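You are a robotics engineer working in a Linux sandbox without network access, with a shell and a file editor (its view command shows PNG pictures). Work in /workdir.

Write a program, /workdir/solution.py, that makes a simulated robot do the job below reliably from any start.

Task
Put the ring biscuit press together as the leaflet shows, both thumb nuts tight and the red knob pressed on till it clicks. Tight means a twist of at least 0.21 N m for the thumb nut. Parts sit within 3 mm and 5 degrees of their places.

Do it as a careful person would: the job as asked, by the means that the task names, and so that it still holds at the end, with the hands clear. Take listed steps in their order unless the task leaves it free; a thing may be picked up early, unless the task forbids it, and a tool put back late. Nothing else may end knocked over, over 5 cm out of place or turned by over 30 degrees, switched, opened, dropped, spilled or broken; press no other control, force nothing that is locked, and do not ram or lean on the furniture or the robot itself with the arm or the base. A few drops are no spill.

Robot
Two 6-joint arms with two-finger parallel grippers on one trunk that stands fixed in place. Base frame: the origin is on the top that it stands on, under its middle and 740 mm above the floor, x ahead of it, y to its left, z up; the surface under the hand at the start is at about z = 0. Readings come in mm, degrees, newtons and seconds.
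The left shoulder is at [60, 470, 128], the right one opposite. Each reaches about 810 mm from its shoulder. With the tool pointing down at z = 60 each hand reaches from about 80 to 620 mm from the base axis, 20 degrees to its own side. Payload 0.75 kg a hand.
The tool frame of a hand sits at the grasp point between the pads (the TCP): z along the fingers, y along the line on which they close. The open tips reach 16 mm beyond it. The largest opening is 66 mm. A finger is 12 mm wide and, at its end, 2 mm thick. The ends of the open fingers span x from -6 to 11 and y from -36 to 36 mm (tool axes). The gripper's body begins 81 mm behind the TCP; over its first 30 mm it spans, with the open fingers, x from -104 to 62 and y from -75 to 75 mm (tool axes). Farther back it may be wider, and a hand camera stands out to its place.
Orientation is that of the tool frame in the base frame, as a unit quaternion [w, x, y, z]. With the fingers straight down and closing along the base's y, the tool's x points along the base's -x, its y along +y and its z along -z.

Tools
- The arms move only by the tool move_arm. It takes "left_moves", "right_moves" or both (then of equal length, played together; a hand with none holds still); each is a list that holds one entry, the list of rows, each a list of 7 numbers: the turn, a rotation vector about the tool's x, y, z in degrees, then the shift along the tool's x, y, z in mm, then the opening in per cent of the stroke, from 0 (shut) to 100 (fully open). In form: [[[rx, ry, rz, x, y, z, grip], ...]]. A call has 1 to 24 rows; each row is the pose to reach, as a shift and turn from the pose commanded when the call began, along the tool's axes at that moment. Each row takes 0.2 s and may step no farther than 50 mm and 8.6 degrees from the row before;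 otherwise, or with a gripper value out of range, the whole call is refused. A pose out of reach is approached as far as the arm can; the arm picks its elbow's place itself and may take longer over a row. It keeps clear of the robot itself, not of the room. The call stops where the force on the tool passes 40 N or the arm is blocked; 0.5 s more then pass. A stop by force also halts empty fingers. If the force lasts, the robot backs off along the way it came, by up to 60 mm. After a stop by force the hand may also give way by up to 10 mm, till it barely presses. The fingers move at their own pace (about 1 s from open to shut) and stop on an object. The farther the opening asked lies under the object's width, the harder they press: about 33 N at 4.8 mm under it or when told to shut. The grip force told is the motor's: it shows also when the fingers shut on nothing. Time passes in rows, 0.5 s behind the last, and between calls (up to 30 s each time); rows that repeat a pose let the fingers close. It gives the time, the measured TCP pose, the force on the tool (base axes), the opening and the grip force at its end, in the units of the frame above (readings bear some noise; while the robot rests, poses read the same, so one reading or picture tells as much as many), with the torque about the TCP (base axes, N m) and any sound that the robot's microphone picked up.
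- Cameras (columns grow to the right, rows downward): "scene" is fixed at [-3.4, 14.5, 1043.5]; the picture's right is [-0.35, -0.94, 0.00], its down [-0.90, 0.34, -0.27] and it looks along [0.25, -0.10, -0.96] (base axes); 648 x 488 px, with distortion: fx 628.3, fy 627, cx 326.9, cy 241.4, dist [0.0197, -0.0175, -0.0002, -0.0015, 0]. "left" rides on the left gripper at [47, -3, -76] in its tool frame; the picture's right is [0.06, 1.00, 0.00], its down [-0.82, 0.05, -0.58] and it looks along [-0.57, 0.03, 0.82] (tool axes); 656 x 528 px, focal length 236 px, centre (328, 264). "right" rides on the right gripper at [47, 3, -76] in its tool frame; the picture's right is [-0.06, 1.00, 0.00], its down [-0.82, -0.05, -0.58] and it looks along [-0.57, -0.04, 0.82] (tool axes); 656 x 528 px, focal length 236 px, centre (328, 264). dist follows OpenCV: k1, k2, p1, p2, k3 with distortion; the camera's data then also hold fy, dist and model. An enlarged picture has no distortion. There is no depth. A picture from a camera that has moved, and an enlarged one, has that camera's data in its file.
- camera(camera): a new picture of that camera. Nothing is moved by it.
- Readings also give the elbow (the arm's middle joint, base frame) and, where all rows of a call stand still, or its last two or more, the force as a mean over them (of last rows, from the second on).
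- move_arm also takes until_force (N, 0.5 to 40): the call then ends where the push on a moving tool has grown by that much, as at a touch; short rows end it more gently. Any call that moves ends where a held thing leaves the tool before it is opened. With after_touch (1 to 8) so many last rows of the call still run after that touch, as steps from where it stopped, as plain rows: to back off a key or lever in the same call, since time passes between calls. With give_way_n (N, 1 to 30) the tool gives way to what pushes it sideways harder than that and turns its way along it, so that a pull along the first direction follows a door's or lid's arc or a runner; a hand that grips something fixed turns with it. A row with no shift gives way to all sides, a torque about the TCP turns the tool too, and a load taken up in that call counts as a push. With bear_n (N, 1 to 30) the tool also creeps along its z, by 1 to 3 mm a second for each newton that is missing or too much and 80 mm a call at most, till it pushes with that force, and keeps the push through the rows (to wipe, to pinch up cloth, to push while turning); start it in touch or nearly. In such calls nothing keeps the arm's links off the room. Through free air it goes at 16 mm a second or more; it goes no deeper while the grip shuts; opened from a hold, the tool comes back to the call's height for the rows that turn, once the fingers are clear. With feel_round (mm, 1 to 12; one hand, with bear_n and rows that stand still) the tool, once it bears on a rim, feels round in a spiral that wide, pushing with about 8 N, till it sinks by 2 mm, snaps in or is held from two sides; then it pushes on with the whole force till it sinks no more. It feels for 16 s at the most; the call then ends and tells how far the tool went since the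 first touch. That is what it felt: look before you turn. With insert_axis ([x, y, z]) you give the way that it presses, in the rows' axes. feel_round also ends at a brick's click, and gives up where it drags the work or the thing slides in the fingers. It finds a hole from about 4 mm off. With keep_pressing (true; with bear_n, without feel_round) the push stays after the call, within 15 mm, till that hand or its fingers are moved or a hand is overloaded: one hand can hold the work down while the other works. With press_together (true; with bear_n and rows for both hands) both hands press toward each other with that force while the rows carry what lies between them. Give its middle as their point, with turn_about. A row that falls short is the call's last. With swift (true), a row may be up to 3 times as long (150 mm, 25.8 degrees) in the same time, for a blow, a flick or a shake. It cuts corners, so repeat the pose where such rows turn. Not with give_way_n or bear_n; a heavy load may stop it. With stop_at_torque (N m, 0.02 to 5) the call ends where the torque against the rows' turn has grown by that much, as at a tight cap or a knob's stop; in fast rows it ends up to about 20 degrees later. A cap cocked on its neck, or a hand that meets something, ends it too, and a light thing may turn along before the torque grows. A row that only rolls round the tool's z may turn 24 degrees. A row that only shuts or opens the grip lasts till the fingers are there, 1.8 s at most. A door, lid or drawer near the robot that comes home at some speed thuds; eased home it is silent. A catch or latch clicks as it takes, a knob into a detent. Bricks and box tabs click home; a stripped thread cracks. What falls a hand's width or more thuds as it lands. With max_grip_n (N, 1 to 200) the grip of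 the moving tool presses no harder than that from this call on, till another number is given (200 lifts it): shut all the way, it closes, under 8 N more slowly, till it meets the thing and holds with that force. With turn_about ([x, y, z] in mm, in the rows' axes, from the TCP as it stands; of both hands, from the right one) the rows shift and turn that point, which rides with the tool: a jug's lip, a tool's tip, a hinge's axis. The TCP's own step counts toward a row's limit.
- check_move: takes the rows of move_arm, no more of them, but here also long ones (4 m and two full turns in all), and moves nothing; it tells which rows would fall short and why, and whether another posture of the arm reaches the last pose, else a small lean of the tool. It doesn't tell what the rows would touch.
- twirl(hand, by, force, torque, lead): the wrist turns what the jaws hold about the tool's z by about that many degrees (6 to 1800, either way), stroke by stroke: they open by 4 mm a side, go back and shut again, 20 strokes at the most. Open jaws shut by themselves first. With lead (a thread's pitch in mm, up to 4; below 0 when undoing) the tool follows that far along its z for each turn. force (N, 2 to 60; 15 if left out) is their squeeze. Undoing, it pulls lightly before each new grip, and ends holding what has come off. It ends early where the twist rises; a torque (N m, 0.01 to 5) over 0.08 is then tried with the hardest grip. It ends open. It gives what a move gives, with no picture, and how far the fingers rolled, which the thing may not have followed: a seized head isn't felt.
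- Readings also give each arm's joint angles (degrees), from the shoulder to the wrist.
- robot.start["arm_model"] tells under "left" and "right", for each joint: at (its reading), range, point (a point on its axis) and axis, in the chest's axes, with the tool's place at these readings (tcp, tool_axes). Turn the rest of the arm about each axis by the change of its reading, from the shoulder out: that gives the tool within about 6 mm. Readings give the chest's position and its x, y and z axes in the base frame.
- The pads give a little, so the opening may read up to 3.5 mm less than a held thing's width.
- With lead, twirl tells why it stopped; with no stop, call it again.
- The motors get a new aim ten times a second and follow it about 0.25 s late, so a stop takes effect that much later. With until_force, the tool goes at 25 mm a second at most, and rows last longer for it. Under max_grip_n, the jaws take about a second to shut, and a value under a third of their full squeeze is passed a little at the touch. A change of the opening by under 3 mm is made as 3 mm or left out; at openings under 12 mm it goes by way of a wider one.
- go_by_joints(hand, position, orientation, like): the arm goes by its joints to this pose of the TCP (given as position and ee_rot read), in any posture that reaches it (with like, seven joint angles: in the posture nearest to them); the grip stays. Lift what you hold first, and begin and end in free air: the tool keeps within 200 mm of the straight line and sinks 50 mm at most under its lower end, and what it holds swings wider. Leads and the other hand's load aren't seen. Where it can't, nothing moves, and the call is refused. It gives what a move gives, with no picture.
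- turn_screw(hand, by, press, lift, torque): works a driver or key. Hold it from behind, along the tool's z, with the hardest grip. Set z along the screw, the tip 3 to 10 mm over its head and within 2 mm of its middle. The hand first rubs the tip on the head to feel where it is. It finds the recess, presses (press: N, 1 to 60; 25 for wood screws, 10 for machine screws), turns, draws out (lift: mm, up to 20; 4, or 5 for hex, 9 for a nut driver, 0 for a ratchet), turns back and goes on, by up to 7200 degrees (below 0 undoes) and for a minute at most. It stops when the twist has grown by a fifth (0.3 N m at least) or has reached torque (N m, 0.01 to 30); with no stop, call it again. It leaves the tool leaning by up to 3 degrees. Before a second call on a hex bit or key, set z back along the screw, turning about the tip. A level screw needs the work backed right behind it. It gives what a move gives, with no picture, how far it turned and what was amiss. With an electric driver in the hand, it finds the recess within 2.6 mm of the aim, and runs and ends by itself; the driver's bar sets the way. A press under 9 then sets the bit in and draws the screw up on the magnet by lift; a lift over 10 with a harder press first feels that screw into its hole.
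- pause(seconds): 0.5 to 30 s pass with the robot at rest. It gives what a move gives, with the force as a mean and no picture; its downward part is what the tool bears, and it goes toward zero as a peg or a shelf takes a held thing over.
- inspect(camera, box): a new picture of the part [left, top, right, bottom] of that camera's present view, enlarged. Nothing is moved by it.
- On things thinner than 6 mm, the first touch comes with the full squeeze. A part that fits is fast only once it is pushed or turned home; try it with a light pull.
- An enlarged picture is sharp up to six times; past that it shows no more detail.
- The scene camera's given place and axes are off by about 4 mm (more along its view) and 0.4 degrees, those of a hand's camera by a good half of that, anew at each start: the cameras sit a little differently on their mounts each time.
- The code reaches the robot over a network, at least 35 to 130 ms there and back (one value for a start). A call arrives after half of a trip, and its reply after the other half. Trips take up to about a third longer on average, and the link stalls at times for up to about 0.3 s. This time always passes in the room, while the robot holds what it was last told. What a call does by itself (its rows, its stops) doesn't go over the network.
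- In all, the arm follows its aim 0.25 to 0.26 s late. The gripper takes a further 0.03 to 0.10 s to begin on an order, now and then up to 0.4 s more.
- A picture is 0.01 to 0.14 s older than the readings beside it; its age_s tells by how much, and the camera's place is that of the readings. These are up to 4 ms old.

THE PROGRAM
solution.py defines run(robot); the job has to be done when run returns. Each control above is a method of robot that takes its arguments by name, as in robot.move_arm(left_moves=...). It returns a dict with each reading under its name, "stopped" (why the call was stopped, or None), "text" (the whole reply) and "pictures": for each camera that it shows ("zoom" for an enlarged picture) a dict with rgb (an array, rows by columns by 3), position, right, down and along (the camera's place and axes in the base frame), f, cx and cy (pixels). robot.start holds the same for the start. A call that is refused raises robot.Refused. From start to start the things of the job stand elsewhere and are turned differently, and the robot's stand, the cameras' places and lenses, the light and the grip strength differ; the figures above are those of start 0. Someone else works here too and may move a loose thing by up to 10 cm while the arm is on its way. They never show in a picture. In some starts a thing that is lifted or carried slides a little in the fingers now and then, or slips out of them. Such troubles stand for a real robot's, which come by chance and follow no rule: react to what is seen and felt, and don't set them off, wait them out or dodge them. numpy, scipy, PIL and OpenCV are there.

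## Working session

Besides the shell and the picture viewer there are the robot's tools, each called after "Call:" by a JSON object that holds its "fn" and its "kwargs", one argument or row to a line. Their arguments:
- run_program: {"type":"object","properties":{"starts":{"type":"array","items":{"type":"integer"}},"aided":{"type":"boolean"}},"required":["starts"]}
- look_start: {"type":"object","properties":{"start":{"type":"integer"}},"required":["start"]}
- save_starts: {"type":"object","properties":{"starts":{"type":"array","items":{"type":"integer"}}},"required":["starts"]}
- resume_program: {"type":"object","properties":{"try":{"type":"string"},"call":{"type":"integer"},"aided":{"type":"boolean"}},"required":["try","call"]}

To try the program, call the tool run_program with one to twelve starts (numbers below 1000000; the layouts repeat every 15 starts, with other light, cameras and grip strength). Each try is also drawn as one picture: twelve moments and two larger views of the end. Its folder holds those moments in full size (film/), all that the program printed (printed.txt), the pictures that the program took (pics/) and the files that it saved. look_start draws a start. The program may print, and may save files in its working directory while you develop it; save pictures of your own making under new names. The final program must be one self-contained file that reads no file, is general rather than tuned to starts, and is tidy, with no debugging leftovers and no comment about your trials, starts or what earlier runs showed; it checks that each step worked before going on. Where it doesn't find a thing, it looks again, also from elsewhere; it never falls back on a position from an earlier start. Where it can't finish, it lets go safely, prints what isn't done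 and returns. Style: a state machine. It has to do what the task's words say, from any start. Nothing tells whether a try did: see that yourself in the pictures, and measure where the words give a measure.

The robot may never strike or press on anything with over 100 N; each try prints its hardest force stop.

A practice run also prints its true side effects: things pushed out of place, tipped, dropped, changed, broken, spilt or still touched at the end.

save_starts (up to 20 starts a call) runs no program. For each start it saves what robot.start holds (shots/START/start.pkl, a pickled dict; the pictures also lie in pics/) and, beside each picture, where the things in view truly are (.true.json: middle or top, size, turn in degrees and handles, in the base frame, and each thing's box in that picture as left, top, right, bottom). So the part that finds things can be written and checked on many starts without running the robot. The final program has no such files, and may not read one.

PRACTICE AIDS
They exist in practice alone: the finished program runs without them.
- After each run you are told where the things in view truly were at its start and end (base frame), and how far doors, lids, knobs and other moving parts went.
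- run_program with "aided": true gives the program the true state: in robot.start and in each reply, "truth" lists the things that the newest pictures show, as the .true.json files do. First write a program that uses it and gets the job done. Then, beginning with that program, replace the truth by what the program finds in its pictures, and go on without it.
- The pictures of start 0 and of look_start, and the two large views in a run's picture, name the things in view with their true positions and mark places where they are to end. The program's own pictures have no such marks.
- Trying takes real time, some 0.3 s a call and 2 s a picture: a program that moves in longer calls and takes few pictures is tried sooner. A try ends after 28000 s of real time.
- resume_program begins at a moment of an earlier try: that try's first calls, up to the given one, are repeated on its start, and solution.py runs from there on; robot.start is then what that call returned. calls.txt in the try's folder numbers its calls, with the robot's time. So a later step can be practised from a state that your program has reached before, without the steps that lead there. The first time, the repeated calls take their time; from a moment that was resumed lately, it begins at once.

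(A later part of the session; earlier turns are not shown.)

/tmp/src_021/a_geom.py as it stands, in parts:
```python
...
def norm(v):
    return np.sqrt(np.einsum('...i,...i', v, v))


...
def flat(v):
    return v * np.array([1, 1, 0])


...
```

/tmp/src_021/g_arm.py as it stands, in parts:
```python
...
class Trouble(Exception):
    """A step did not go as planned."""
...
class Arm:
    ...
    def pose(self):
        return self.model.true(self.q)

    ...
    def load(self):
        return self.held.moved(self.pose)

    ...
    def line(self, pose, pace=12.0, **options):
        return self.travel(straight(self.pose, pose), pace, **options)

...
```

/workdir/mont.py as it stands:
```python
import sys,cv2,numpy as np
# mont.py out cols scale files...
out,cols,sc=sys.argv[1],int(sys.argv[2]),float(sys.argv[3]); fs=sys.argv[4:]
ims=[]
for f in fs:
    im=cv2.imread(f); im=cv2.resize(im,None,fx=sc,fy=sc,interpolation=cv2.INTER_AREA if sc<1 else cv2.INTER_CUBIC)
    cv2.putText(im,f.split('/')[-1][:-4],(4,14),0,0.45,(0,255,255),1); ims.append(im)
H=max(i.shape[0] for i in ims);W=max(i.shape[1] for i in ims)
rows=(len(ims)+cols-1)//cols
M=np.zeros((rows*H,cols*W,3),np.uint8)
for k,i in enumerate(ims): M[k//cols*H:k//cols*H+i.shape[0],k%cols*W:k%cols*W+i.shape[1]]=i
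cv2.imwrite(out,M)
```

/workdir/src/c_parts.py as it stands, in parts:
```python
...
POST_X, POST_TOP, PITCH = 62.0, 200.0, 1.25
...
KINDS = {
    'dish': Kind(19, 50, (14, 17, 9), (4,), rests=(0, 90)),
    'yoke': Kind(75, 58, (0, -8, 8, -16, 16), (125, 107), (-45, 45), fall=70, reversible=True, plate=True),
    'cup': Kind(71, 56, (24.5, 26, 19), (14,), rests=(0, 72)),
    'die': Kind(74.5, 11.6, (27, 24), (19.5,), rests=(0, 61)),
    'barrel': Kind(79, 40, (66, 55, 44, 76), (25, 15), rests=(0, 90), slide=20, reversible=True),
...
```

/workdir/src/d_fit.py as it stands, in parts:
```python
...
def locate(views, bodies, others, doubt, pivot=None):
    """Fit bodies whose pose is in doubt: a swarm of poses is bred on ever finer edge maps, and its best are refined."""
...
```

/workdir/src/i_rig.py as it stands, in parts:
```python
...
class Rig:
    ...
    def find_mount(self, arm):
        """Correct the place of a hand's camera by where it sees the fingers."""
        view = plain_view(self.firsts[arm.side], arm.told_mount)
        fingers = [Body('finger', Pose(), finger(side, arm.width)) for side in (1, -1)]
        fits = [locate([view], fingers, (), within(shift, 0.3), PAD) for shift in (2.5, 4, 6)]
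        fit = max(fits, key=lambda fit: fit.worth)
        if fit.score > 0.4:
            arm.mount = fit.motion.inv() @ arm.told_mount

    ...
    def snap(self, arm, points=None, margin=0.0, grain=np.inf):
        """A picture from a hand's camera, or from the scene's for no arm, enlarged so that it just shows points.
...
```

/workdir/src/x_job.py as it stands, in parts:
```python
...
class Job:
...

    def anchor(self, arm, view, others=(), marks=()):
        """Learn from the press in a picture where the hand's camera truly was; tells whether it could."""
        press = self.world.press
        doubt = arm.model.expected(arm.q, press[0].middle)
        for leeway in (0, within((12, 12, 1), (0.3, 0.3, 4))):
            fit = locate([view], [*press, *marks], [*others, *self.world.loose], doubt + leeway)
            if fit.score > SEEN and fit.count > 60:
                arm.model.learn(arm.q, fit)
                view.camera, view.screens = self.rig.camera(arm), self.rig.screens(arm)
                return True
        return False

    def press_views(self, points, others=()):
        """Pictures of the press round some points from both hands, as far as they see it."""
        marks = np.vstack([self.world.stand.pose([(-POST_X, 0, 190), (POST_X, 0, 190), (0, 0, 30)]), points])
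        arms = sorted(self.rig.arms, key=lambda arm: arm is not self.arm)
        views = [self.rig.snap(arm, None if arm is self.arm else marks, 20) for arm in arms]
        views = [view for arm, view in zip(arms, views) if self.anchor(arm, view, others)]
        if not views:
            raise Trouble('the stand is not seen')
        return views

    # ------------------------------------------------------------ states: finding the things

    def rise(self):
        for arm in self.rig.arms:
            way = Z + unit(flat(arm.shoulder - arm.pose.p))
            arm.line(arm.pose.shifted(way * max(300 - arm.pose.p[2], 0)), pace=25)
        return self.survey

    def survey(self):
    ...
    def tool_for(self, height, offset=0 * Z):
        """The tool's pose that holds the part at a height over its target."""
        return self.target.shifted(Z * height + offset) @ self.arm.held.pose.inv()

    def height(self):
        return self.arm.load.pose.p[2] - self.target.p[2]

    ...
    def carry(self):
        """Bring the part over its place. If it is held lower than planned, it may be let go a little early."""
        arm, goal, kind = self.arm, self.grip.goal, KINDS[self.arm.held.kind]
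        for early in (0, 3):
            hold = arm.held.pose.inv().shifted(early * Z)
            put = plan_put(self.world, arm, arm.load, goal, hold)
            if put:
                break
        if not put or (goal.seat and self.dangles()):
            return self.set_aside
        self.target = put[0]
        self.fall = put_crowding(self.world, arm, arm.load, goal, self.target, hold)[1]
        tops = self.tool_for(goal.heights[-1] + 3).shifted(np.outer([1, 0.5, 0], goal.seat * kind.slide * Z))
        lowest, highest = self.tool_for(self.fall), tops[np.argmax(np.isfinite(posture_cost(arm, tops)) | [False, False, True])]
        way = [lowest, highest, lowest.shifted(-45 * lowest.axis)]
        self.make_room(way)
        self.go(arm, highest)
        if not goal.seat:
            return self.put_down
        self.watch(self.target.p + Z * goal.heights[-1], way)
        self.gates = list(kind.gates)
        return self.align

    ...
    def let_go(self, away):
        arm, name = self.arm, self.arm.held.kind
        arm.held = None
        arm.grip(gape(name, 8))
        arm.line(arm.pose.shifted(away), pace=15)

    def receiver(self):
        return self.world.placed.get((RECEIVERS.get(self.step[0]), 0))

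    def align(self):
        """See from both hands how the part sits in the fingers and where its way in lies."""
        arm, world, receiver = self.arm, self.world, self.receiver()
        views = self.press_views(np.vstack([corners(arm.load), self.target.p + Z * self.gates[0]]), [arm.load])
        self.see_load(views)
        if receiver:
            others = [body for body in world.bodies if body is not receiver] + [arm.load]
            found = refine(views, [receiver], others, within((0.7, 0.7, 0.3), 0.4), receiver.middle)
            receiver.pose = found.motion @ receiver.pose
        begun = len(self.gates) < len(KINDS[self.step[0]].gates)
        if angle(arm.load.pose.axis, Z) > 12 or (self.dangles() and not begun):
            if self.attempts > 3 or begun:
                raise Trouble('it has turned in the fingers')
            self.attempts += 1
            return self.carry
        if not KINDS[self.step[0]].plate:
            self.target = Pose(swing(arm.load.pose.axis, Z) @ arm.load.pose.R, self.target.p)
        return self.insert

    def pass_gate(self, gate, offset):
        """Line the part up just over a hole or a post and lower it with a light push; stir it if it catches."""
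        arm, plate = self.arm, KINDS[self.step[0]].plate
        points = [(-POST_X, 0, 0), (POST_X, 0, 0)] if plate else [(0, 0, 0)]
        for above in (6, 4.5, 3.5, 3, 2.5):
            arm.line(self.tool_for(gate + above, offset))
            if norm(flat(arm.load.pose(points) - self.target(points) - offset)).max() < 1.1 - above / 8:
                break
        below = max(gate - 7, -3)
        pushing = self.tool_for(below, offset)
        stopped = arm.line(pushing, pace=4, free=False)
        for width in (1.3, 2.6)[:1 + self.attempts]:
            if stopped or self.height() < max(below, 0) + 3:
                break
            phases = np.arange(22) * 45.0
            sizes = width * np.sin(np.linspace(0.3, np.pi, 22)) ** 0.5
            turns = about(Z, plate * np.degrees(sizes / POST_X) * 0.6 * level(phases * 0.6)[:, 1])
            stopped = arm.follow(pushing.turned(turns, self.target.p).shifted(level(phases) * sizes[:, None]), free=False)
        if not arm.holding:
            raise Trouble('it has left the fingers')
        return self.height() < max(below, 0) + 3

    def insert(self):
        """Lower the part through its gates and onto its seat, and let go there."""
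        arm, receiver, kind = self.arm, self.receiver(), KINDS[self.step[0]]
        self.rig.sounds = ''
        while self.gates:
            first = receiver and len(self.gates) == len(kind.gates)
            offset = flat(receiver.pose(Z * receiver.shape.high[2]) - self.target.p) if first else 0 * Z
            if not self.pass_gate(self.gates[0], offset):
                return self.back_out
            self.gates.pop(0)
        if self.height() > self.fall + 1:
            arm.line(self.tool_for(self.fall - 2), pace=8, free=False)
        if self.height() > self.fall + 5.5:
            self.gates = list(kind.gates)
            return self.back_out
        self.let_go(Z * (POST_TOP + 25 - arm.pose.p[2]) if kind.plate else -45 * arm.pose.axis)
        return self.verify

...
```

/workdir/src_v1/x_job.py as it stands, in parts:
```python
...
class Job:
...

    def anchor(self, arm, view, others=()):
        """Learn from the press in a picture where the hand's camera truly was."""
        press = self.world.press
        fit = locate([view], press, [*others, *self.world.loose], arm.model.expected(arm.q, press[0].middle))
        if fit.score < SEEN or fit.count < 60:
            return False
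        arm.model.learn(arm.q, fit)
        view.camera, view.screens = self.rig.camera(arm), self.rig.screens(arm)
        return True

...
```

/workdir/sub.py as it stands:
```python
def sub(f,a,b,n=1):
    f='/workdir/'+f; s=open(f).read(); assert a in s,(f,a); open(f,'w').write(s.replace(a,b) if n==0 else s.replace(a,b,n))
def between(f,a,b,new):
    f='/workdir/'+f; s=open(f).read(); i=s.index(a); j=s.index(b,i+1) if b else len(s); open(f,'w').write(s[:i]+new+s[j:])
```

```bash
cd /workdir && sed -i 's/for shift in (2.5, 4, 6)\]/for shift in (3, 5, 7)]/' src/i_rig.py && for r in runs/02[012]_start*; do echo "== $r: $(grep -h -E "STATE insert|  gate " $r/log.txt | sed -E "s/.*STATE insert \('([a-z]+)'.*/| \1/; s/.*gate ([0-9.]+) offset.*height ([-0-9.]+) (.).*/\1:\2\3/" | tr '\n' ' ' | sed -E 's/\| (dish|cup|die|barrel|plunger|nut|knob|sleeve)( [-0-9.:]+T)+//g')"; done
```

```text
== runs/020_start12:  | yoke 125:117.1T 107:99.6T     | sleeve 115:111.9F  97:95.0F | sleeve 97:94.7F   | bridge 62.5:57.0T 30:23.7T 12:3.2T    
== runs/020_start14:  | yoke 125:120.4T 107:100.4T       | bridge 62.5:56.4T 30:26.5F | bridge 30:23.2T 12:6.7T    
== runs/020_start7:  | yoke 125:115.5T 107:107.0F | yoke 107:98.8T    15:14.2F     97:96.5F  | bridge 62.5:57.9T 30:23.2T 12:5.3T    
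== runs/020_start8:  | yoke 125:118.1T 107:105.7F | yoke 107:100.7T    15:13.5F     | bridge 62.5:57.9T 30:22.3T 12:7.3T   
== runs/021_start30:  | yoke 125:117.3T 107:106.1F | yoke 107:99.0T       | bridge 62.5:56.5T 30:24.4T 12:10.0F | bridge 12:3.5T    
== runs/021_start31:  | yoke 125:118.2T 107:106.4F | yoke 107:102.8T  
== runs/021_start32:  | yoke 125:118.8T 107:101.5T   | barrel | barrel 25:21.7F | barrel 25:21.7F | barrel 25:21.3F | barrel 25:21.8F | barrel 25:21.4F | barrel 25:21.3F | barrel 25:21.0F | barrel 25:21.3F | barrel 25:21.4F | barrel 25:21.3F | barrel 25:21.3F | barrel 25:21.4F | barrel 25:21.4F | barrel 25:21.5F | barrel 25:21.4F | barrel 25:21.3F | barrel 25:21.6F | barrel 25:21.5F | barrel 25:21.9F  15:20.5F | barrel 25:22.5F | barrel 25:21.3F  15:19.4F | barrel 15:19.3F | barrel 15:18.5F  15:20.1F | barrel 15:20.3F | barrel 15:19.9F | barrel 15:19.2F | barrel 15:19.3F 
== runs/021_start33:  | yoke 125:119.2T 107:99.3T       | bridge 62.5:56.2T 30:20.5T 12:3.3T    
== runs/022_start34: 
== runs/022_start35:  | yoke      97:93.8F   | bridge 62.5:55.0T 30:24.1T 12:3.9T    
== runs/022_start36:  | yoke 125:119.6T 107:105.4F | yoke 107:99.5T    15:14.1F     | bridge 62.5:56.2T 30:21.3T 12:4.9T   
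== runs/022_start39:  | yoke 125:118.3T 107:102.2T       | bridge 62.5:57.2T 30:23.1T 12:7.7T    
== runs/022_start40: 
== runs/022_start41:  | yoke 125:117.4T 107:101.5T | cup 14:12.6F    15:13.2F    97:95.7F   | bridge 62.5:56.0T 30:22.7T 12:9.0F | bridge 12:6.0T    
== runs/022_start43:  | yoke 125:120.0T 107:103.6F | yoke 107:104.6F | yoke 107:98.7T       | bridge 62.5:59.9F | bridge 62.5:59.2F | bridge 62.5:57.9T 30:15.2T 12:13.7F | bridge 12:10.3F | bridge | bridge 62.5:57.5T 30:22.4T 12:5.1T   | knob 10.5:10.0F  
== runs/022_start46:  | yoke 125:113.7T 107:106.2F | yoke 107:103.4F | yoke 107:102.8T | yoke 125:117.7T 107:99.7T       | bridge 62.5:56.0T 30:23.1T 12:7.8T    
```

```bash
cd /workdir && grep -n -E "STATE (align|insert|back_out|verify|carry|recover) \('yoke" runs/022_start46/log.txt | head -30; awk "/STATE align \('yoke/{p=1} /STATE tick_off \('yoke/{p=0} p" runs/022_start46/log.txt | sed -E 's/ sd \[.*//; s/ +/ /g; s/\[ /[/g; s/ \]/]/g; s/^\[([0-9]+) [0-9]+s ([0-9]+)\]/\1/' | grep -v "truth" | cut -c1-170 | head -120
```

```text
96:[49 100s 664] STATE carry ('yoke', 0)
100:[54 132s 711] STATE align ('yoke', 0)
108:[56 132s 723] STATE insert ('yoke', 0)
121:[66 164s 776] STATE back_out ('yoke', 0)
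123:[67 166s 779] STATE align ('yoke', 0)
133:[69 166s 790] STATE insert ('yoke', 0)
140:[74 191s 829] STATE back_out ('yoke', 0)
142:[75 193s 833] STATE align ('yoke', 0)
150:[77 193s 844] STATE insert ('yoke', 0)
156:[81 209s 869] STATE back_out ('yoke', 0)
158:[82 213s 876] STATE align ('yoke', 0)
166:[84 213s 887] STATE insert ('yoke', 0)
181:[97 249s 944] STATE verify ('yoke', 0)
54 STATE align ('yoke', 0)
56 fit f015_align_stand ['left'] score 0.69 n 275 shift [-1.37 1.39 -0.83] turn [0.15 0.16 0.03]
56 fit f016_align_stand ['right'] score 0.83 n 782 shift [1.78 1.74 1.81] turn [0.37 0.08 0.05]
56 fit f015_align_yoke ['left', 'right'] score 0.56 n 613 shift [0.53 0.21 2.26] turn [-1.43 1.43 -1.44]
56 fit f015_align_yoke ['left', 'right'] score 0.56 n 615 shift [0.58 -0.13 9.18] turn [-0.92 1.31 -0.57]
56 in hand: pad [0.09 0.48 8.31] axis [0.25 -0.02 -0.97]
56 STATE insert ('yoke', 0)
57 move l 1 to [250.25 -48.91 214.31] err [1.05 0.31 -2.97] [0.31 0.15 0.02] F [2.1 -2. 2.3] w 57.4
58 move l 1 to [250.25 -48.91 212.81] err [0.45 0.08 -4.59] [0.64 0.15 -0.06] F [0.9 -1.2 -2.8] w 57.4
59 move l 2 to [250.25 -48.91 201.31] err [0.77 -0.47 -4.29] [0.64 -0. 0.03] F [5.6 -12.2 1.8] w 57.4
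59 gate 125 offset [0. 0. 0.] height 113.7 True
60 move l 1 to [250.25 -48.91 196.31] err [0.76 -1.08 -3.19] [0.47 -0.01 0.02] F [6.2 -10.8 2.2] w 57.4
61 move l 1 to [250.25 -48.91 194.81] err [0.65 -0.74 -2.47] [0.08 -0.11 -0.14] F [5.7 -12.4 2.4] w 57.4
62 move l 1 to [250.25 -48.91 193.81] err [0.42 0.88 -1.57] [0.16 -0.04 -0.31] F [3.3 -3. -8.3] w 57.4
63 move l 1 to [250.25 -48.91 193.31] err [0.99 -0.85 4.45] [-0.52 -0.16 0.19] F [-3.4 8.8 -6.] w 57.4
64 move l 1 to [250.25 -48.91 192.81] err [0.75 -0.4 1.74] [-0.26 -0.11 -0.06] F [3.9 -4.3 2.2] w 57.4
65 move l 3 to [250.25 -48.91 183.31] err [0.68 0.53 6.57] [-0.91 -0.45 -0.12] F [5.7 -11.3 5.7] w 57.4
66 move l 22 to [250.25 -48.91 183.31] err [0.67 0.14 6.17] [-0.83 -0.37 -0.13] F [-2. 7. -2.6] w 57.4
66 gate 107 offset [0. 0. 0.] height 106.2 False
66 STATE back_out ('yoke', 0)
67 move l 1 to [250.25 -48.91 196.31] err [1.09 0.85 0.84] [0.07 -0.05 0.35] F [-2.3 8.9 -6.8] w 57.4
67 STATE align ('yoke', 0)
69 fit f017_align_stand ['left'] score 0.74 n 309 shift [-0.07 0.08 -0.36] turn [0.12 -0.25 0.11]
69 fit f018_align_stand ['right'] score 0.82 n 793 shift [-0. 0.02 0.38] turn [-0. 0.06 0.04]
69 fit f017_align_yoke ['left', 'right'] score 0.64 n 606 shift [0.04 0.03 -0.55] turn [0.65 -0.37 0.72]
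69 fit f017_align_yoke ['left', 'right'] score 0.64 n 602 shift [0.32 0.06 6.2] turn [1. -0.52 1.18]
69 fit f017_align_yoke ['left', 'right'] score 0.65 n 602 shift [0.18 0.06 13.19] turn [0.99 -0.49 1.18]
69 in hand: pad [0.08 0.51 8.86] axis [0.26 -0.02 -0.97]
69 STATE insert ('yoke', 0)
70 move l 1 to [250.22 -48.93 196.86] err [0.34 -0.22 -6.04] [0.32 0.11 0.01] F [5.2 -9.6 -0.8] w 57.4
71 move l 1 to [250.22 -48.93 195.36] err [0.14 0.26 0.16] [0.31 0.1 -0.06] F [1.1 2.3 -6.7] w 57.4
72 move l 3 to [250.22 -48.93 183.86] err [0.47 -0.06 6.6] [-0.66 -0.22 0.04] F [5.4 -8.9 3.3] w 57.4
73 move l 22 to [250.22 -48.93 183.86] err [0.36 -0.26 3.6] [-0.67 -0.23 -0.04] F [0.9 1. -1.9] w 57.4
74 move l 22 to [250.22 -48.93 183.86] err [0.73 -0.09 3.41] [-0.91 -0.42 0.47] F [-0.1 1.7 -6.1] w 57.4
74 gate 107 offset [0. 0. 0.] height 103.4 False
74 STATE back_out ('yoke', 0)
75 move l 1 to [250.22 -48.93 196.86] err [0.17 0.6 2.8] [-0.67 -0.25 -0.19] F [-2. 5.8 -7.9] w 57.4
75 STATE align ('yoke', 0)
77 fit f019_align_stand ['left'] score 0.70 n 310 shift [0.26 -0.16 -0.12] turn [-0.02 -0.09 0.05]
77 fit f020_align_stand ['right'] score 0.82 n 793 shift [0.07 -0.13 -0.03] turn [-0.01 0.03 0.07]
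77 fit f019_align_yoke ['left', 'right'] score 0.63 n 601 shift [-0.03 0.07 -0.42] turn [3.65 0.64 0.28]
77 fit f019_align_yoke ['left', 'right'] score 0.60 n 602 shift [-0.27 0.39 6.48] turn [3.35 0.03 0.46]
77 in hand: pad [0.03 0.49 9.28] axis [0.32 -0.02 -0.95]
77 STATE insert ('yoke', 0)
78 move l 1 to [250.24 -48.98 197.28] err [0.28 0.44 -0.16] [0.2 -0.21 0.2] F [5.5 -11.5 0.3] w 57.4
79 move l 1 to [250.24 -48.98 195.78] err [0.26 0.21 1.15] [-0.04 -0.13 0.18] F [4. -7.3 0.9] w 57.4
80 move l 6 to [250.24 -48.98 184.28] err [0.39 -0.39 2.76] [-0.29 0.12 0.21] F [4.1 -6.4 4.2] w 57.4
80 gate 107 offset [0. 0. 0.] height 102.8 True
81 move l 10 to [250.24 -48.98 126.95] err [1.28 -0.05 12.15] [-1.11 -0.06 0.03] F [1.3 0.9 7.9] w 57.4
81 STATE back_out ('yoke', 0)
82 move l 9 to [250.24 -48.98 215.28] err [-0.65 0.4 2.67] [-0.22 0.36 0.19] F [-4.3 8.9 -5.8] w 57.4
82 STATE align ('yoke', 0)
84 fit f021_align_stand ['left'] score 0.67 n 262 shift [0.26 0.94 -0.05] turn [0.1 -0.04 0.07]
84 fit f022_align_stand ['right'] score 0.82 n 800 shift [0.22 1.41 0.1] turn [0.01 0.02 0.47]
84 fit f021_align_yoke ['left', 'right'] score 0.59 n 606 shift [0.42 -1.42 0.15] turn [4.44 -0.33 0.3]
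84 fit f021_align_yoke ['left', 'right'] score 0.58 n 606 shift [0.32 -1.1 7.16] turn [4.44 -0.32 0.3]
84 in hand: pad [1.45 0.85 9.03] axis [0.39 -0.02 -0.92]
84 STATE insert ('yoke', 0)
85 move l 1 to [249.84 -47.56 215.03] err [-0.39 -0.03 -1.56] [0.21 0.15 -0.08] F [3.3 -10.3 2.2] w 57.4
86 move l 1 to [249.84 -47.56 213.53] err [-0.58 0.56 0.65] [0.13 0.07 -0.07] F [3. -8.9 1.] w 57.4
87 move l 1 to [249.84 -47.56 212.53] err [0.02 0.13 0.96] [-0.06 0.07 -0.07] F [1.8 -2. -0.3] w 57.4
88 move l 3 to [249.84 -47.56 202.03] err [0.95 -0.95 -0.34] [-0.22 -0.22 0.15] F [2.5 -8.2 1.3] w 57.4
88 gate 125 offset [0. 0. 0.] height 117.7 True
89 move l 1 to [249.84 -47.56 197.03] err [1.03 -0.75 3.07] [-0.28 -0.12 0.21] F [4.4 -7.5 0.6] w 57.4
90 move l 1 to [249.84 -47.56 195.53] err [0.6 -0.2 -2.14] [-0.14 0.08 0.41] F [3.9 -7.3 0.7] w 57.4
91 move l 1 to [249.84 -47.56 194.53] err [0.38 0.74 -0.96] [0.13 0.17 0.4] F [-1.1 4.8 -5.8] w 57.4
92 move l 1 to [249.84 -47.56 194.03] err [0.86 0.3 1.35] [-0.04 -0.1 -0.13] F [-1.4 5.1 -6.6] w 57.4
93 move l 1 to [249.84 -47.56 193.53] err [0.69 0. 2.25] [-0.06 -0.06 0.11] F [1.8 -0.9 -1.9] w 57.4
94 move l 3 to [249.84 -47.56 184.03] err [1.86 0.01 -0.33] [-0.3 -0.1 0.28] F [3.2 -5.2 2.] w 57.4
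94 gate 107 offset [0. 0. 0.] height 99.7 True
95 move l 10 to [249.84 -47.56 126.7] err [1.86 -0.08 2.02] [-0.28 -0.29 0.13] F [0.3 -1.6 0.8] w 57.4
97 move l 8 to [251.68 -47.65 217.52] err [-0.24 -0.27 0.3] [-0.11 -0.33 -0.3] F [-2.6 7.5 -3.8] w 66.0
97 STATE verify ('yoke', 0)
99 fit f023_verify_stand ['left'] score 0.68 n 373 shift [0.23 0.37 -0.08] turn [-0.04 0.02 0.39]
99 fit f024_verify_stand ['right'] score 0.76 n 602 shift [-0.22 0.06 -0.12] turn [-0.03 0.1 0.24]
99 fit f023_verify_yoke ['left', 'right'] score 0.82 n 501 shift [0.09 -0.5 -0.2] turn [0.18 0.16 0.1]
99 placed [-0.49 -0.06 74.8] tilt 0.2
99 STATE choose ('yoke', 0)
```

```bash
cd /workdir && awk "/STATE check_hold \('bridge/{p=1} /STATE tick_off \('bridge/{p=0} p" runs/022_start43/log.txt | sed -E 's/ sd \[.*//; s/ +/ /g; s/\[ /[/g; s/ \]/]/g; s/^\[([0-9]+) [0-9]+s ([0-9]+)\]/\1/' | grep -v "truth\|   move\| move " | cut -c1-150 | head -60; echo; grep -h "fit f.*_align_stand" runs/02[12]_*/log.txt | sed -E 's/.*score ([0-9.]+) n ([0-9]+).*/\1 \2/' | awk '{if($1<=0.42||$2<=60)b++; n++} END{print n,b}'
```

```text
404 STATE check_hold ('bridge', 0)
405 fit f116_check_hold_bridge ['left'] score 0.85 n 283 shift [2.7 0.02 0.86] turn [0.47 0.5 0.32]
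405 fit f116_check_hold_bridge ['left'] score 0.85 n 283 shift [2.6 0.05 7.86] turn [0.47 0.51 0.32]
405 in hand: pad [1.17 -2.7 10.81] axis [-0.27 0.01 -0.96]
405 STATE carry ('bridge', 0)
407 STATE align ('bridge', 0)
409 fit f117_align_stand ['left'] score 0.84 n 42 shift [1.51 2.73 -0.38] turn [0.41 -0.13 0.12]
409 fit f117_align_stand ['left'] score 0.96 n 44 shift [2.45 3.49 0.03] turn [-0.05 0.05 0.23]
409 fit f118_align_stand ['right'] score 0.65 n 1007 shift [1.57 0.74 -0.76] turn [0.09 -0.2 -0.5]
409 fit f118_align_bridge ['right'] score 0.70 n 241 shift [0.47 1.04 -1.07] turn [1.4 -0.05 0.54]
409 fit f118_align_bridge ['right'] score 0.74 n 237 shift [-3.38 3.24 5.46] turn [1.21 -0.35 -0.16]
409 in hand: pad [1.03 -3.78 11.93] axis [-0.27 -0.01 -0.96]
409 STATE insert ('bridge', 0)
414 gate 62.5 offset [0.86 -0.24 0.] height 59.9 False
414 STATE back_out ('bridge', 0)
415 STATE align ('bridge', 0)
417 fit f119_align_stand ['left'] score 0.59 n 41 shift [-0.02 -0.47 0.14] turn [-0.07 0.01 -0.07]
417 fit f119_align_stand ['left'] score 0.70 n 51 shift [2.99 -1.97 0.03] turn [-0.04 0.03 -1.54]
417 fit f120_align_stand ['right'] score 0.64 n 987 shift [0.29 0.41 -0.27] turn [-0.01 -0.07 -0.13]
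417 fit f120_align_bridge ['right'] score 0.74 n 246 shift [1.3 1.39 -0.79] turn [0.18 0.09 0.37]
417 fit f120_align_bridge ['right'] score 0.75 n 242 shift [1.51 1.97 5.98] turn [-0.08 -0.05 -0.1]
417 in hand: pad [0.22 -5.5 12.72] axis [-0.28 -0.02 -0.96]
417 STATE insert ('bridge', 0)
423 gate 62.5 offset [0.88 -0.25 0.] height 59.2 False
423 STATE back_out ('bridge', 0)
424 STATE align ('bridge', 0)
426 fit f121_align_stand ['left'] score 0.52 n 47 shift [0.42 -1.34 0.16] turn [-0.12 0.07 -0.05]
426 fit f121_align_stand ['left'] score 0.74 n 49 shift [0.66 -2.17 0.12] turn [-0.12 0.06 -1.89]
426 fit f122_align_stand ['right'] score 0.65 n 981 shift [0.44 0.01 -0.34] turn [-0.01 0.05 -0.08]
426 fit f122_align_bridge ['right'] score 0.78 n 246 shift [1.09 1.63 -1.26] turn [0.31 -0.45 -0.58]
426 fit f122_align_bridge ['right'] score 0.79 n 244 shift [1.46 2.04 5.56] turn [0.39 -0.38 -0.44]
426 in hand: pad [-0.28 -7.39 13.99] axis [-0.27 -0.02 -0.96]
426 STATE insert ('bridge', 0)
432 gate 62.5 offset [1.26 -0.36 0.] height 57.9 True
438 gate 30 offset [0. 0. 0.] height 15.2 True
443 gate 12 offset [0. 0. 0.] height 13.7 False
443 STATE back_out ('bridge', 0)
444 STATE align ('bridge', 0)
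446 fit f123_align_stand ['left'] score 0.21 n 197 shift [-0.78 -5.87 1.3] turn [-0.32 0.2 0.11]
446 fit f123_align_stand ['left'] score 0.18 n 245 shift [25.17 -25.57 0.08] turn [-0.06 -0.04 5.04]
446 fit f124_align_stand ['right'] score 0.49 n 992 shift [-0.34 0.03 0.15] turn [-0.05 0.06 -0.02]
446 fit f124_align_bridge ['right'] score 0.71 n 258 shift [0.3 1.17 6.33] turn [4.9 -2.67 -1.8]
446 fit f124_align_bridge ['right'] score 0.77 n 267 shift [0.3 0.58 15.36] turn [5.1 -1.45 -0.62]
446 in hand: pad [-0.24 -9.2 7.81] axis [-0.25 -0.12 -0.96]
446 STATE insert ('bridge', 0)
454 gate 12 offset [0. 0. 0.] height 10.3 False
454 STATE back_out ('bridge', 0)
455 STATE align ('bridge', 0)
457 fit f125_align_stand ['left'] score 0.13 n 188 shift [-0.38 -2.95 1.48] turn [0.25 -0.03 0.03]
457 fit f125_align_stand ['left'] score 0.22 n 293 shift [23.98 -38.26 1.12] turn [-0.02 0.13 2.29]
457 fit f126_align_stand ['right'] score 0.48 n 996 shift [-0.12 -0.19 0.33] turn [-0.09 0.06 0.01]
457 fit f126_align_bridge ['right'] score 0.63 n 260 shift [1.23 4.17 8.13] turn [-0. -3.73 -0.91]
457 fit f126_align_bridge ['right'] score 0.73 n 271 shift [-6.36 3.92 18.] turn [0.73 -1.22 1.88]
457 fit f126_align_bridge ['right'] score 0.18 n 273 shift [-8.26 5.12 10.13] turn [2.42 9.52 -0.61]
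457 in hand: pad [6.62 -10.76 -3.09] axis [-0.24 -0.14 -0.96]
457 STATE insert ('bridge', 0)
464 TROUBLE insert it has left the fingers
464 STATE recover ('bridge', 0)
465 STATE survey ('bridge', 0)
485 fit f127_survey_stand ['scene'] score 0.67 n 864 shift [-0.1 0.43 0.55] turn [-0.36 -0.03 -0.03]

321 18
```

```bash
cd /workdir && cat > /tmp/p2.py <<'EOF'
from sub import *
f='src/x_job.py'
between(f,'''        """Pictures of the press round some points''','''    # ------------------------------------------------------------ states: finding''','''        """Pictures round some points from the hands that see the press, and from one whose load hides it."""
        marks = np.vstack([self.world.stand.pose([(-POST_X, 0, 190), (POST_X, 0, 190), (0, 0, 30)]), points])
        arms = sorted(self.rig.arms, key=lambda arm: arm is not self.arm)
        views = [self.rig.snap(arm, None if arm is self.arm else marks, 20) for arm in arms]
        anchored = [self.anchor(arm, view, others) for arm, view in zip(arms, views)]
        if not any(anchored):
            raise Trouble('the stand is not seen')
        return [view for arm, view, sure in zip(arms, views, anchored) if sure or arm.held]

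''')
sub(f,"def anchor(self, arm, view, others=(), marks=()):","def anchor(self, arm, view, others=()):")
sub(f,"locate([view], [*press, *marks], [*others","locate([view], press, [*others")
between(f,'''    def pass_gate(self, gate, offset):''','''        below = max(gate - 7, -3)''','''    def lower(self, height):
        """Lower the part by short stages, so that it is never pushed hard; tells whether it got to a height."""
        stage = self.height()
        while stage > height:
            stage = max(self.height() - 12, height)
            if self.arm.line(self.tool_for(stage), pace=6, free=False) or self.height() > stage + 7.5:
                return False
        return True

    def pass_gate(self, gate, offset):
        """Line the part up just over a hole or a post and lower it with a light push; stir it if it catches."""
        arm, plate = self.arm, KINDS[self.step[0]].plate
        points = [(-POST_X, 0, 0), (POST_X, 0, 0)] if plate else [(0, 0, 0)]
        for above in (6, 4.5, 3.5, 3, 2.5):
            arm.line(self.tool_for(gate + above, offset))
            if norm(flat(arm.load.pose(points) - self.target(points) - offset)).max() < 1.1 - above / 8:
                break
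''')
between(f,'''        while self.gates:
            first = receiver''','''        self.let_go(Z * (POST_TOP''','''        for gate in self.gates:
            first = gate == kind.gates[0]
            offset = flat(receiver.pose(Z * receiver.shape.high[2]) - self.target.p) if receiver and first else 0 * Z
            if not (first or self.lower(gate + 12)) or not self.pass_gate(gate, offset):
                return self.back_out
        if self.height() > self.fall + 1 and not self.lower(self.fall - 2):
            return self.back_out
''')
sub(f,'''        self.attempts += 1
        if self.attempts > 4:
            raise Trouble('it does not go in')
''','''        self.attempts, gates = self.attempts + 1, KINDS[self.step[0]].gates
        if self.attempts > 4:
            raise Trouble('it does not go in')
        self.gates = [gate for gate in gates if gate < self.height() + 6] or gates
''')
sub(f,"self.gates = list(kind.gates)\n        return self.align","self.gates = kind.gates\n        return self.align")
EOF
PYTHONPATH=. python /tmp/p2.py && sed -n '/def lower/,/def verify/p' src/x_job.py; awk "/STATE choose \('barrel/{p=1} /STATE tick_off \('barrel/{p=0} p" runs/022_start43/log.txt | sed -E 's/ sd \[.*//; s/ +/ /g; s/\[ /[/g; s/ \]/]/g; s/^\[([0-9]+) [0-9]+s ([0-9]+)\]/\1/' | grep -v "   move\| move \|_stand " | cut -c1-200 | head -90
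```

```text
    def lower(self, height):
        """Lower the part by short stages, so that it is never pushed hard; tells whether it got to a height."""
        stage = self.height()
        while stage > height:
            stage = max(self.height() - 12, height)
            if self.arm.line(self.tool_for(stage), pace=6, free=False) or self.height() > stage + 7.5:
                return False
        return True

    def pass_gate(self, gate, offset):
        """Line the part up just over a hole or a post and lower it with a light push; stir it if it catches."""
        arm, plate = self.arm, KINDS[self.step[0]].plate
        points = [(-POST_X, 0, 0), (POST_X, 0, 0)] if plate else [(0, 0, 0)]
        for above in (6, 4.5, 3.5, 3, 2.5):
            arm.line(self.tool_for(gate + above, offset))
            if norm(flat(arm.load.pose(points) - self.target(points) - offset)).max() < 1.1 - above / 8:
                break
        below = max(gate - 7, -3)
        pushing = self.tool_for(below, offset)
        stopped = arm.line(pushing, pace=4, free=False)
        for width in (1.3, 2.6)[:1 + self.attempts]:
            if stopped or self.height() < max(below, 0) + 3:
                break
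            phases = np.arange(22) * 45.0
            sizes = width * np.sin(np.linspace(0.3, np.pi, 22)) ** 0.5
            turns = about(Z, plate * np.degrees(sizes / POST_X) * 0.6 * level(phases * 0.6)[:, 1])
            stopped = arm.follow(pushing.turned(turns, self.target.p).shifted(level(phases) * sizes[:, None]), free=False)
        if not arm.holding:
            raise Trouble('it has left the fingers')
        return self.height() < max(below, 0) + 3

    def insert(self):
        """Lower the part through its gates and onto its seat, and let go there."""
        arm, receiver, kind = self.arm, self.receiver(), KINDS[self.step[0]]
        self.rig.sounds = ''
        for gate in self.gates:
            first = gate == kind.gates[0]
            offset = flat(receiver.pose(Z * receiver.shape.high[2]) - self.target.p) if receiver and first else 0 * Z
            if not (first or self.lower(gate + 12)) or not self.pass_gate(gate, offset):
                return self.back_out
        if self.height() > self.fall + 1 and not self.lower(self.fall - 2):
            return self.back_out
        self.let_go(Z * (POST_TOP + 25 - arm.pose.p[2]) if kind.plate else -45 * arm.pose.axis)
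        return self.verify

    def back_out(self):
        """The part has caught: raise it over the gate that it has to pass."""
        self.attempts, gates = self.attempts + 1, KINDS[self.step[0]].gates
        if self.attempts > 4:
            raise Trouble('it does not go in')
        self.gates = [gate for gate in gates if gate < self.height() + 6] or gates
        self.arm.line(self.tool_for(max(self.gates[0] + 6, self.height() + 3)))
        return self.align

    def verify(self):
153 STATE choose ('barrel', 0)
153 TROUBLE choose no way to take it
153 STATE recover ('barrel', 0)
153 STATE survey ('barrel', 0)
173 weigh leaflet [596. 64. 134.] tilt 0 q 0.47 g 4.5
173 weigh board [314. -188. 4.] tilt 0 q 0.92 g 9.5
173 weigh board [311. 310. 1.] tilt 0 q 0.88 g 8.7
173 weigh knob [419. -293. 25.] tilt 5 q 0.70 g 2.5
173 weigh bridge [330. 300. 13.] tilt 1 q 0.81 g 7.1
173 weigh plunger [100. -189. 64.] tilt 0 q 0.75 g 6.3
173 weigh sleeve [386. 326. 51.] tilt 179 q 0.88 g 5.7
173 weigh sleeve [387. 386. 49.] tilt 178 q 0.85 g 6.9
173 weigh nut [239. 215. 16.] tilt 1 q 0.81 g 5.0
173 weigh nut [414. 270. 17.] tilt 3 q 0.78 g 3.8
173 find barrel barrel [311. -465. 20.] tilt 91 q 0.59 g 2.3 scene
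173 world: stand [364. 64. 100.] tilt 0; dish [364. 65. 28.] tilt 0 (e9 t0); yoke [363. 65. 80.] tilt 0 (e9 t0); cup [363. 65. 82.] tilt 0 (e8 t0); die [364. 64. 90.] tilt 0 (e9 t0); knob [419. -293. 
173 STATE audit ('barrel', 0)
175 fit f044_audit_die ['left', 'right'] score 0.63 n 118 shift [-0.11 0.4 0.2] turn [0.27 -0.05 0.]
175 truth [359.0, 71.0, 90.0] tilt 0 yaw 31.0 mine-truth [4.75 -6.93 0.09] tilt 0.5
175 STATE search ('barrel', 0)
175 STATE choose ('barrel', 0)
175 plan barrel [311. -464. 20.] tilt 91 right seat cost 0.5 pad [-0. 0. 66.] lean 52 pick q [18. 19. 115. -17. 80. -21.] put q [56. 23. 87. 35. 22. -42.] at [363.59 64.46 79.]
175 STATE reach ('barrel', 0)
176 STATE inspect_part ('barrel', 0)
178 fit f047_inspect_part_barrel ['right'] score 0.21 n 383 shift [-5.88 10.96 9.04] turn [1.23 -0.91 -8.02]
178 truth [465.0, -71.0, 42.0] tilt 52 yaw -149.0 mine-truth [-160.03 -382.51 -12.93] tilt 92.6
178 weigh barrel [305. -454. 29.] tilt 93 q 0.21 g -1.2
178 find barrel barrel [303. -372. 20.] tilt 91 q 0.39 g 0.6 right
179 fit f048_inspect_part_barrel ['right'] score 0.46 n 240 shift [1.31 2.61 -1.35] turn [4.46 2.07 -1.12]
179 truth [465.0, -71.0, 42.0] tilt 52 yaw -149.0 mine-truth [-160.43 -298.55 -23.17] tilt 95.6
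179 weigh barrel [305. -370. 19.] tilt 96 q 0.42 g -0.1
179 STATE choose ('barrel', 0)
179 plan barrel [305. -370. 23.] tilt 96 right seat cost 1.1 pad [0. 0. 66.] lean 45 pick q [62. 5. 143. -57. 59. 6.] put q [57. 26. 80. 20. 32. -27.] at [363.59 64.46 79.]
179 STATE reach ('barrel', 0)
180 STATE inspect_part ('barrel', 0)
182 fit f050_inspect_part_barrel ['right'] score 0.19 n 254 shift [15.37 21.41 0.78] turn [-0.87 0.86 -11.82]
182 truth [465.0, -71.0, 42.0] tilt 52 yaw -149.0 mine-truth [-145.07 -277.15 -17.82] tilt 95.0
182 weigh barrel [320. -348. 24.] tilt 95 q 0.00 g -1.2
182 find barrel barrel [358. -443. 44.] tilt 178 q 0.24 g 0.5 right
183 fit f051_inspect_part_barrel ['right'] score 0.22 n 157 shift [-0.11 -0. -0.03] turn [0.66 0.11 -0.02]
183 truth [465.0, -71.0, 42.0] tilt 52 yaw -149.0 mine-truth [-106.81 -372.4 2.11] tilt 177.7
183 weigh barrel [358. -443. 44.] tilt 178 q 0.15 g 0.1
183 TROUBLE inspect_part the barrel is not where it seemed to be
183 STATE recover ('barrel', 0)
183 STATE survey ('barrel', 0)
201 weigh leaflet [595. 63. 134.] tilt 0 q 0.42 g 6.2
201 weigh board [314. -188. 4.] tilt 0 q 0.92 g 10.0
201 weigh board [311. 310. -0.] tilt 0 q 0.88 g 10.5
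201 weigh knob [419. -293. 25.] tilt 5 q 0.71 g 3.2
201 weigh bridge [330. 300. 13.] tilt 1 q 0.79 g 8.3
201 weigh plunger [100. -187. 64.] tilt 1 q 0.69 g 5.9
201 weigh sleeve [386. 326. 50.] tilt 179 q 0.88 g 5.6
201 weigh sleeve [388. 385. 49.] tilt 177 q 0.84 g 7.3
201 weigh nut [239. 215. 16.] tilt 1 q 0.80 g 6.4
201 weigh nut [414. 270. 17.] tilt 3 q 0.79 g 3.8
201 find barrel barrel [310. -422. 45.] tilt 6 q 0.47 g 1.4 left
201 world: stand [364. 64. 100.] tilt 0; dish [364. 65. 28.] tilt 0 (e9 t0); yoke [363. 65. 80.] tilt 0 (e9 t0); cup [363. 65. 82.] tilt 0 (e8 t0); die [364. 64. 90.] tilt 0 (e8 t0); knob [419. -293. 
201 STATE audit ('barrel', 0)
203 fit f055_audit_die ['left', 'right'] score 0.61 n 119 shift [-0.11 0.04 -0.] turn [-0.11 -0.11 -0.]
203 truth [359.0, 71.0, 90.0] tilt 0 yaw 31.0 mine-truth [4.64 -6.89 0.08] tilt 0.4
203 STATE search ('barrel', 0)
203 STATE choose ('barrel', 0)
203 plan barrel [310. -421. 46.] tilt 6 right seat cost 0.3 pad [-0. 0. 66.] lean 38 pick q [2. -30. 156. 28. 23. -33.] put q [58. 29. 71. 12. 45. -20.] at [363.59 64.46 79.]
203 STATE reach ('barrel', 0)
204 STATE inspect_part ('barrel', 0)
206 fit f058_inspect_part_barrel ['right'] score 0.22 n 313 shift [-1.15 -12. -2.62] turn [7.5 7.81 0.04]
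206 truth [465.0, -71.0, 42.0] tilt 52 yaw -149.0 mine-truth [-156.53 -362.07 1.22] tilt 16.8
206 weigh barrel [308. -433. 43.] tilt 17 q 0.11 g -1.2
206 find barrel barrel [302. -435. 48.] tilt 151 q 0.43 g 0.5 right
207 fit f059_inspect_part_barrel ['right'] score 0.41 n 323 shift [0.03 -0.09 -0.71] turn [0.16 -0.16 -0.09]
207 truth [465.0, -71.0, 42.0] tilt 52 yaw -149.0 mine-truth [-162.92 -364.19 5.7] tilt 151.3
207 weigh barrel [302. -435. 48.] tilt 151 q 0.40 g 0.6
207 STATE choose ('barrel', 0)
207 plan barrel [302. -435. 48.] tilt 29 right seat cost 0.0 pad [-0. 0. 66.] lean 38 pick q [9. -17. 138. -2. 49. 12.] put q [58. 29. 71. 12. 45. -20.] at [363.59 64.46 79.]
207 STATE reach ('barrel', 0)
208 STATE inspect_part ('barrel', 0)
210 fit f061_inspect_part_barrel ['right'] score 0.27 n 334 shift [15.04 5.66 3.7] turn [5.21 10.33 -2.65]
210 truth [465.0, -71.0, 42.0] tilt 52 yaw -149.0 mine-truth [-147.88 -358.54 9.88] tilt 39.5
210 weigh barrel [317. -430. 52.] tilt 40 q 0.27 g -1.1
210 find barrel barrel [369. -440. 20.] tilt 91 q 0.46 g 0.9 right
211 fit f062_inspect_part_barrel ['right'] score 0.38 n 449 shift [1.32 0.26 -2.48] turn [-0.06 -0.02 0.02]
211 truth [465.0, -71.0, 42.0] tilt 52 yaw -149.0 mine-truth [-95.11 -369.18 -24.82] tilt 90.5
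211 weigh barrel [370. -440. 17.] tilt 90 q 0.37 g 0.6
211 STATE choose ('barrel', 0)
211 plan barrel [370. -440. 20.] tilt 90 right seat cost 2.3 pad [0. 0. 66.] lean 45 pick q [36. 16. 126. -46. 66. -40.] put q [57. 26. 80. 20. 32. -27.] at [363.59 64.46 79.]
211 STATE reach ('barrel', 0)
212 STATE inspect_part ('barrel', 0)
214 fit f064_inspect_part_barrel ['right'] score 0.20 n 354 shift [7.02 -1.87 -0.53] turn [-3.43 -1.01 2.12]
214 truth [465.0, -71.0, 42.0] tilt 52 yaw -149.0 mine-truth [-88.09 -371.05 -22.51] tilt 86.9
214 weigh barrel [377. -442. 19.] tilt 87 q 0.19 g -1.2
```

```bash
cd /workdir && awk "/STATE choose \('barrel/{p=1} /STATE tick_off \('barrel/{p=0} p" runs/022_start43/log.txt | sed -E 's/ sd \[.*//; s/ +/ /g; s/\[ /[/g; s/ \]/]/g; s/^\[([0-9]+) [0-9]+s ([0-9]+)\]/\1/' | grep -E "barrel" | grep -v "STATE\|world\| fit " | cut -c1-150 | tail -22; grep -m3 "world:" runs/022_start43/log.txt | grep -o "barrel[^;]*;\|leaflet[^;]*;"; ls runs/022_start43/stock* | head -20 | tr '\n' ' '; python mont.py view/m.png 2 0.5 runs/022_start43/stock_001_scene.jpg runs/022_start43/stock_003_right.jpg runs/022_start43/f048*.jpg runs/022_start43/f059*.jpg
```

```text
210 find barrel barrel [369. -440. 20.] tilt 91 q 0.46 g 0.9 right
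211 weigh barrel [370. -440. 17.] tilt 90 q 0.37 g 0.6
211 plan barrel [370. -440. 20.] tilt 90 right seat cost 2.3 pad [0. 0. 66.] lean 45 pick q [36. 16. 126. -46. 66. -40.] put q [57. 26. 80. 20. 32. -2
214 weigh barrel [377. -442. 19.] tilt 87 q 0.19 g -1.2
214 find barrel barrel [288. -512. 20.] tilt 90 q 0.32 g 0.0 right
215 weigh barrel [288. -515. 24.] tilt 98 q 0.21 g -1.2
215 TROUBLE inspect_part the barrel is not where it seemed to be
233 find barrel barrel [395. -450. 20.] tilt 90 q 0.48 g 0.1 left
248 find barrel barrel [296. -518. 46.] tilt 175 q 0.41 g 0.9 scene
248 plan barrel [296. -518. 46.] tilt 175 right seat cost 0.5 pad [-0. 0. 66.] lean 38 pick q [20. -13. 145. -45. 60. 112.] put q [58. 29. 71. 12. 45.
252 weigh barrel [277. -515. 39.] tilt 163 q 0.13 g -1.2
252 find barrel None
252 TROUBLE inspect_part the barrel is not where it seemed to be
272 find barrel barrel [476. -69. 36.] tilt 66 q 0.50 g 1.0 right
274 plan barrel [476. -69. 36.] tilt 66 right seat cost 2.1 pad [0. 0. 66.] lean 68 pick q [57. 32. 97. -70. 37. -95.] put q [50. 26. 92. 91. 34. -108
278 weigh barrel [468. -74. 41.] tilt 52 q 0.63 g -0.1
278 find barrel barrel [495. -6. 25.] tilt 84 q 0.43 g 0.3 right
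279 weigh barrel [494. -6. 26.] tilt 83 q 0.35 g -0.8
279 plan barrel [468. -74. 42.] tilt 52 right seat cost 1.1 pad [0. 0. 66.] lean 60 pick q [40. 43. 56. 10. 69. 14.] put q [50. 26. 87. 71. 33. -87.] 
283 weigh barrel [467. -81. 40.] tilt 52 q 0.68 g 0.2
283 find barrel barrel [476. -82. 40.] tilt 123 q 0.49 g 1.0 right
284 weigh barrel [467. -81. 40.] tilt 128 q 0.64 g 0.6
barrel [ 504. -104.   23.] tilt 89 (e54 t52);
leaflet [602.  64. 132.] tilt 0;
barrel [ 311. -464.   20.] tilt 91 (e423 t52);
leaflet [602.  64. 132.] tilt 0;
barrel [ 310. -421.   46.] tilt 6 (e383 t52);
leaflet [602.  64. 132.] tilt 0;
runs/022_start43/stock_001_scene.jpg runs/022_start43/stock_001_scene.pkl runs/022_start43/stock_002_left.jpg runs/022_start43/stock_002_left.pkl runs/022_start43/stock_003_right.jpg runs/022_start43/stock_003_right.pkl runs/022_start43/stock_041_scene.jpg runs/022_start43/stock_041_scene.pkl runs/022_start43/stock_042_left.jpg runs/022_start43/stock_042_left.pkl runs/022_start43/stock_043_right.jpg runs/022_start43/stock_043_right.pkl runs/022_start43/stock_052_scene.jpg runs/022_start43/stock_052_scene.pkl runs/022_start43/stock_053_left.jpg runs/022_start43/stock_053_left.pkl runs/022_start43/stock_054_right.jpg runs/022_start43/stock_054_right.pkl runs/022_start43/stock_066_scene.jpg runs/022_start43/stock_066_scene.pkl 
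```

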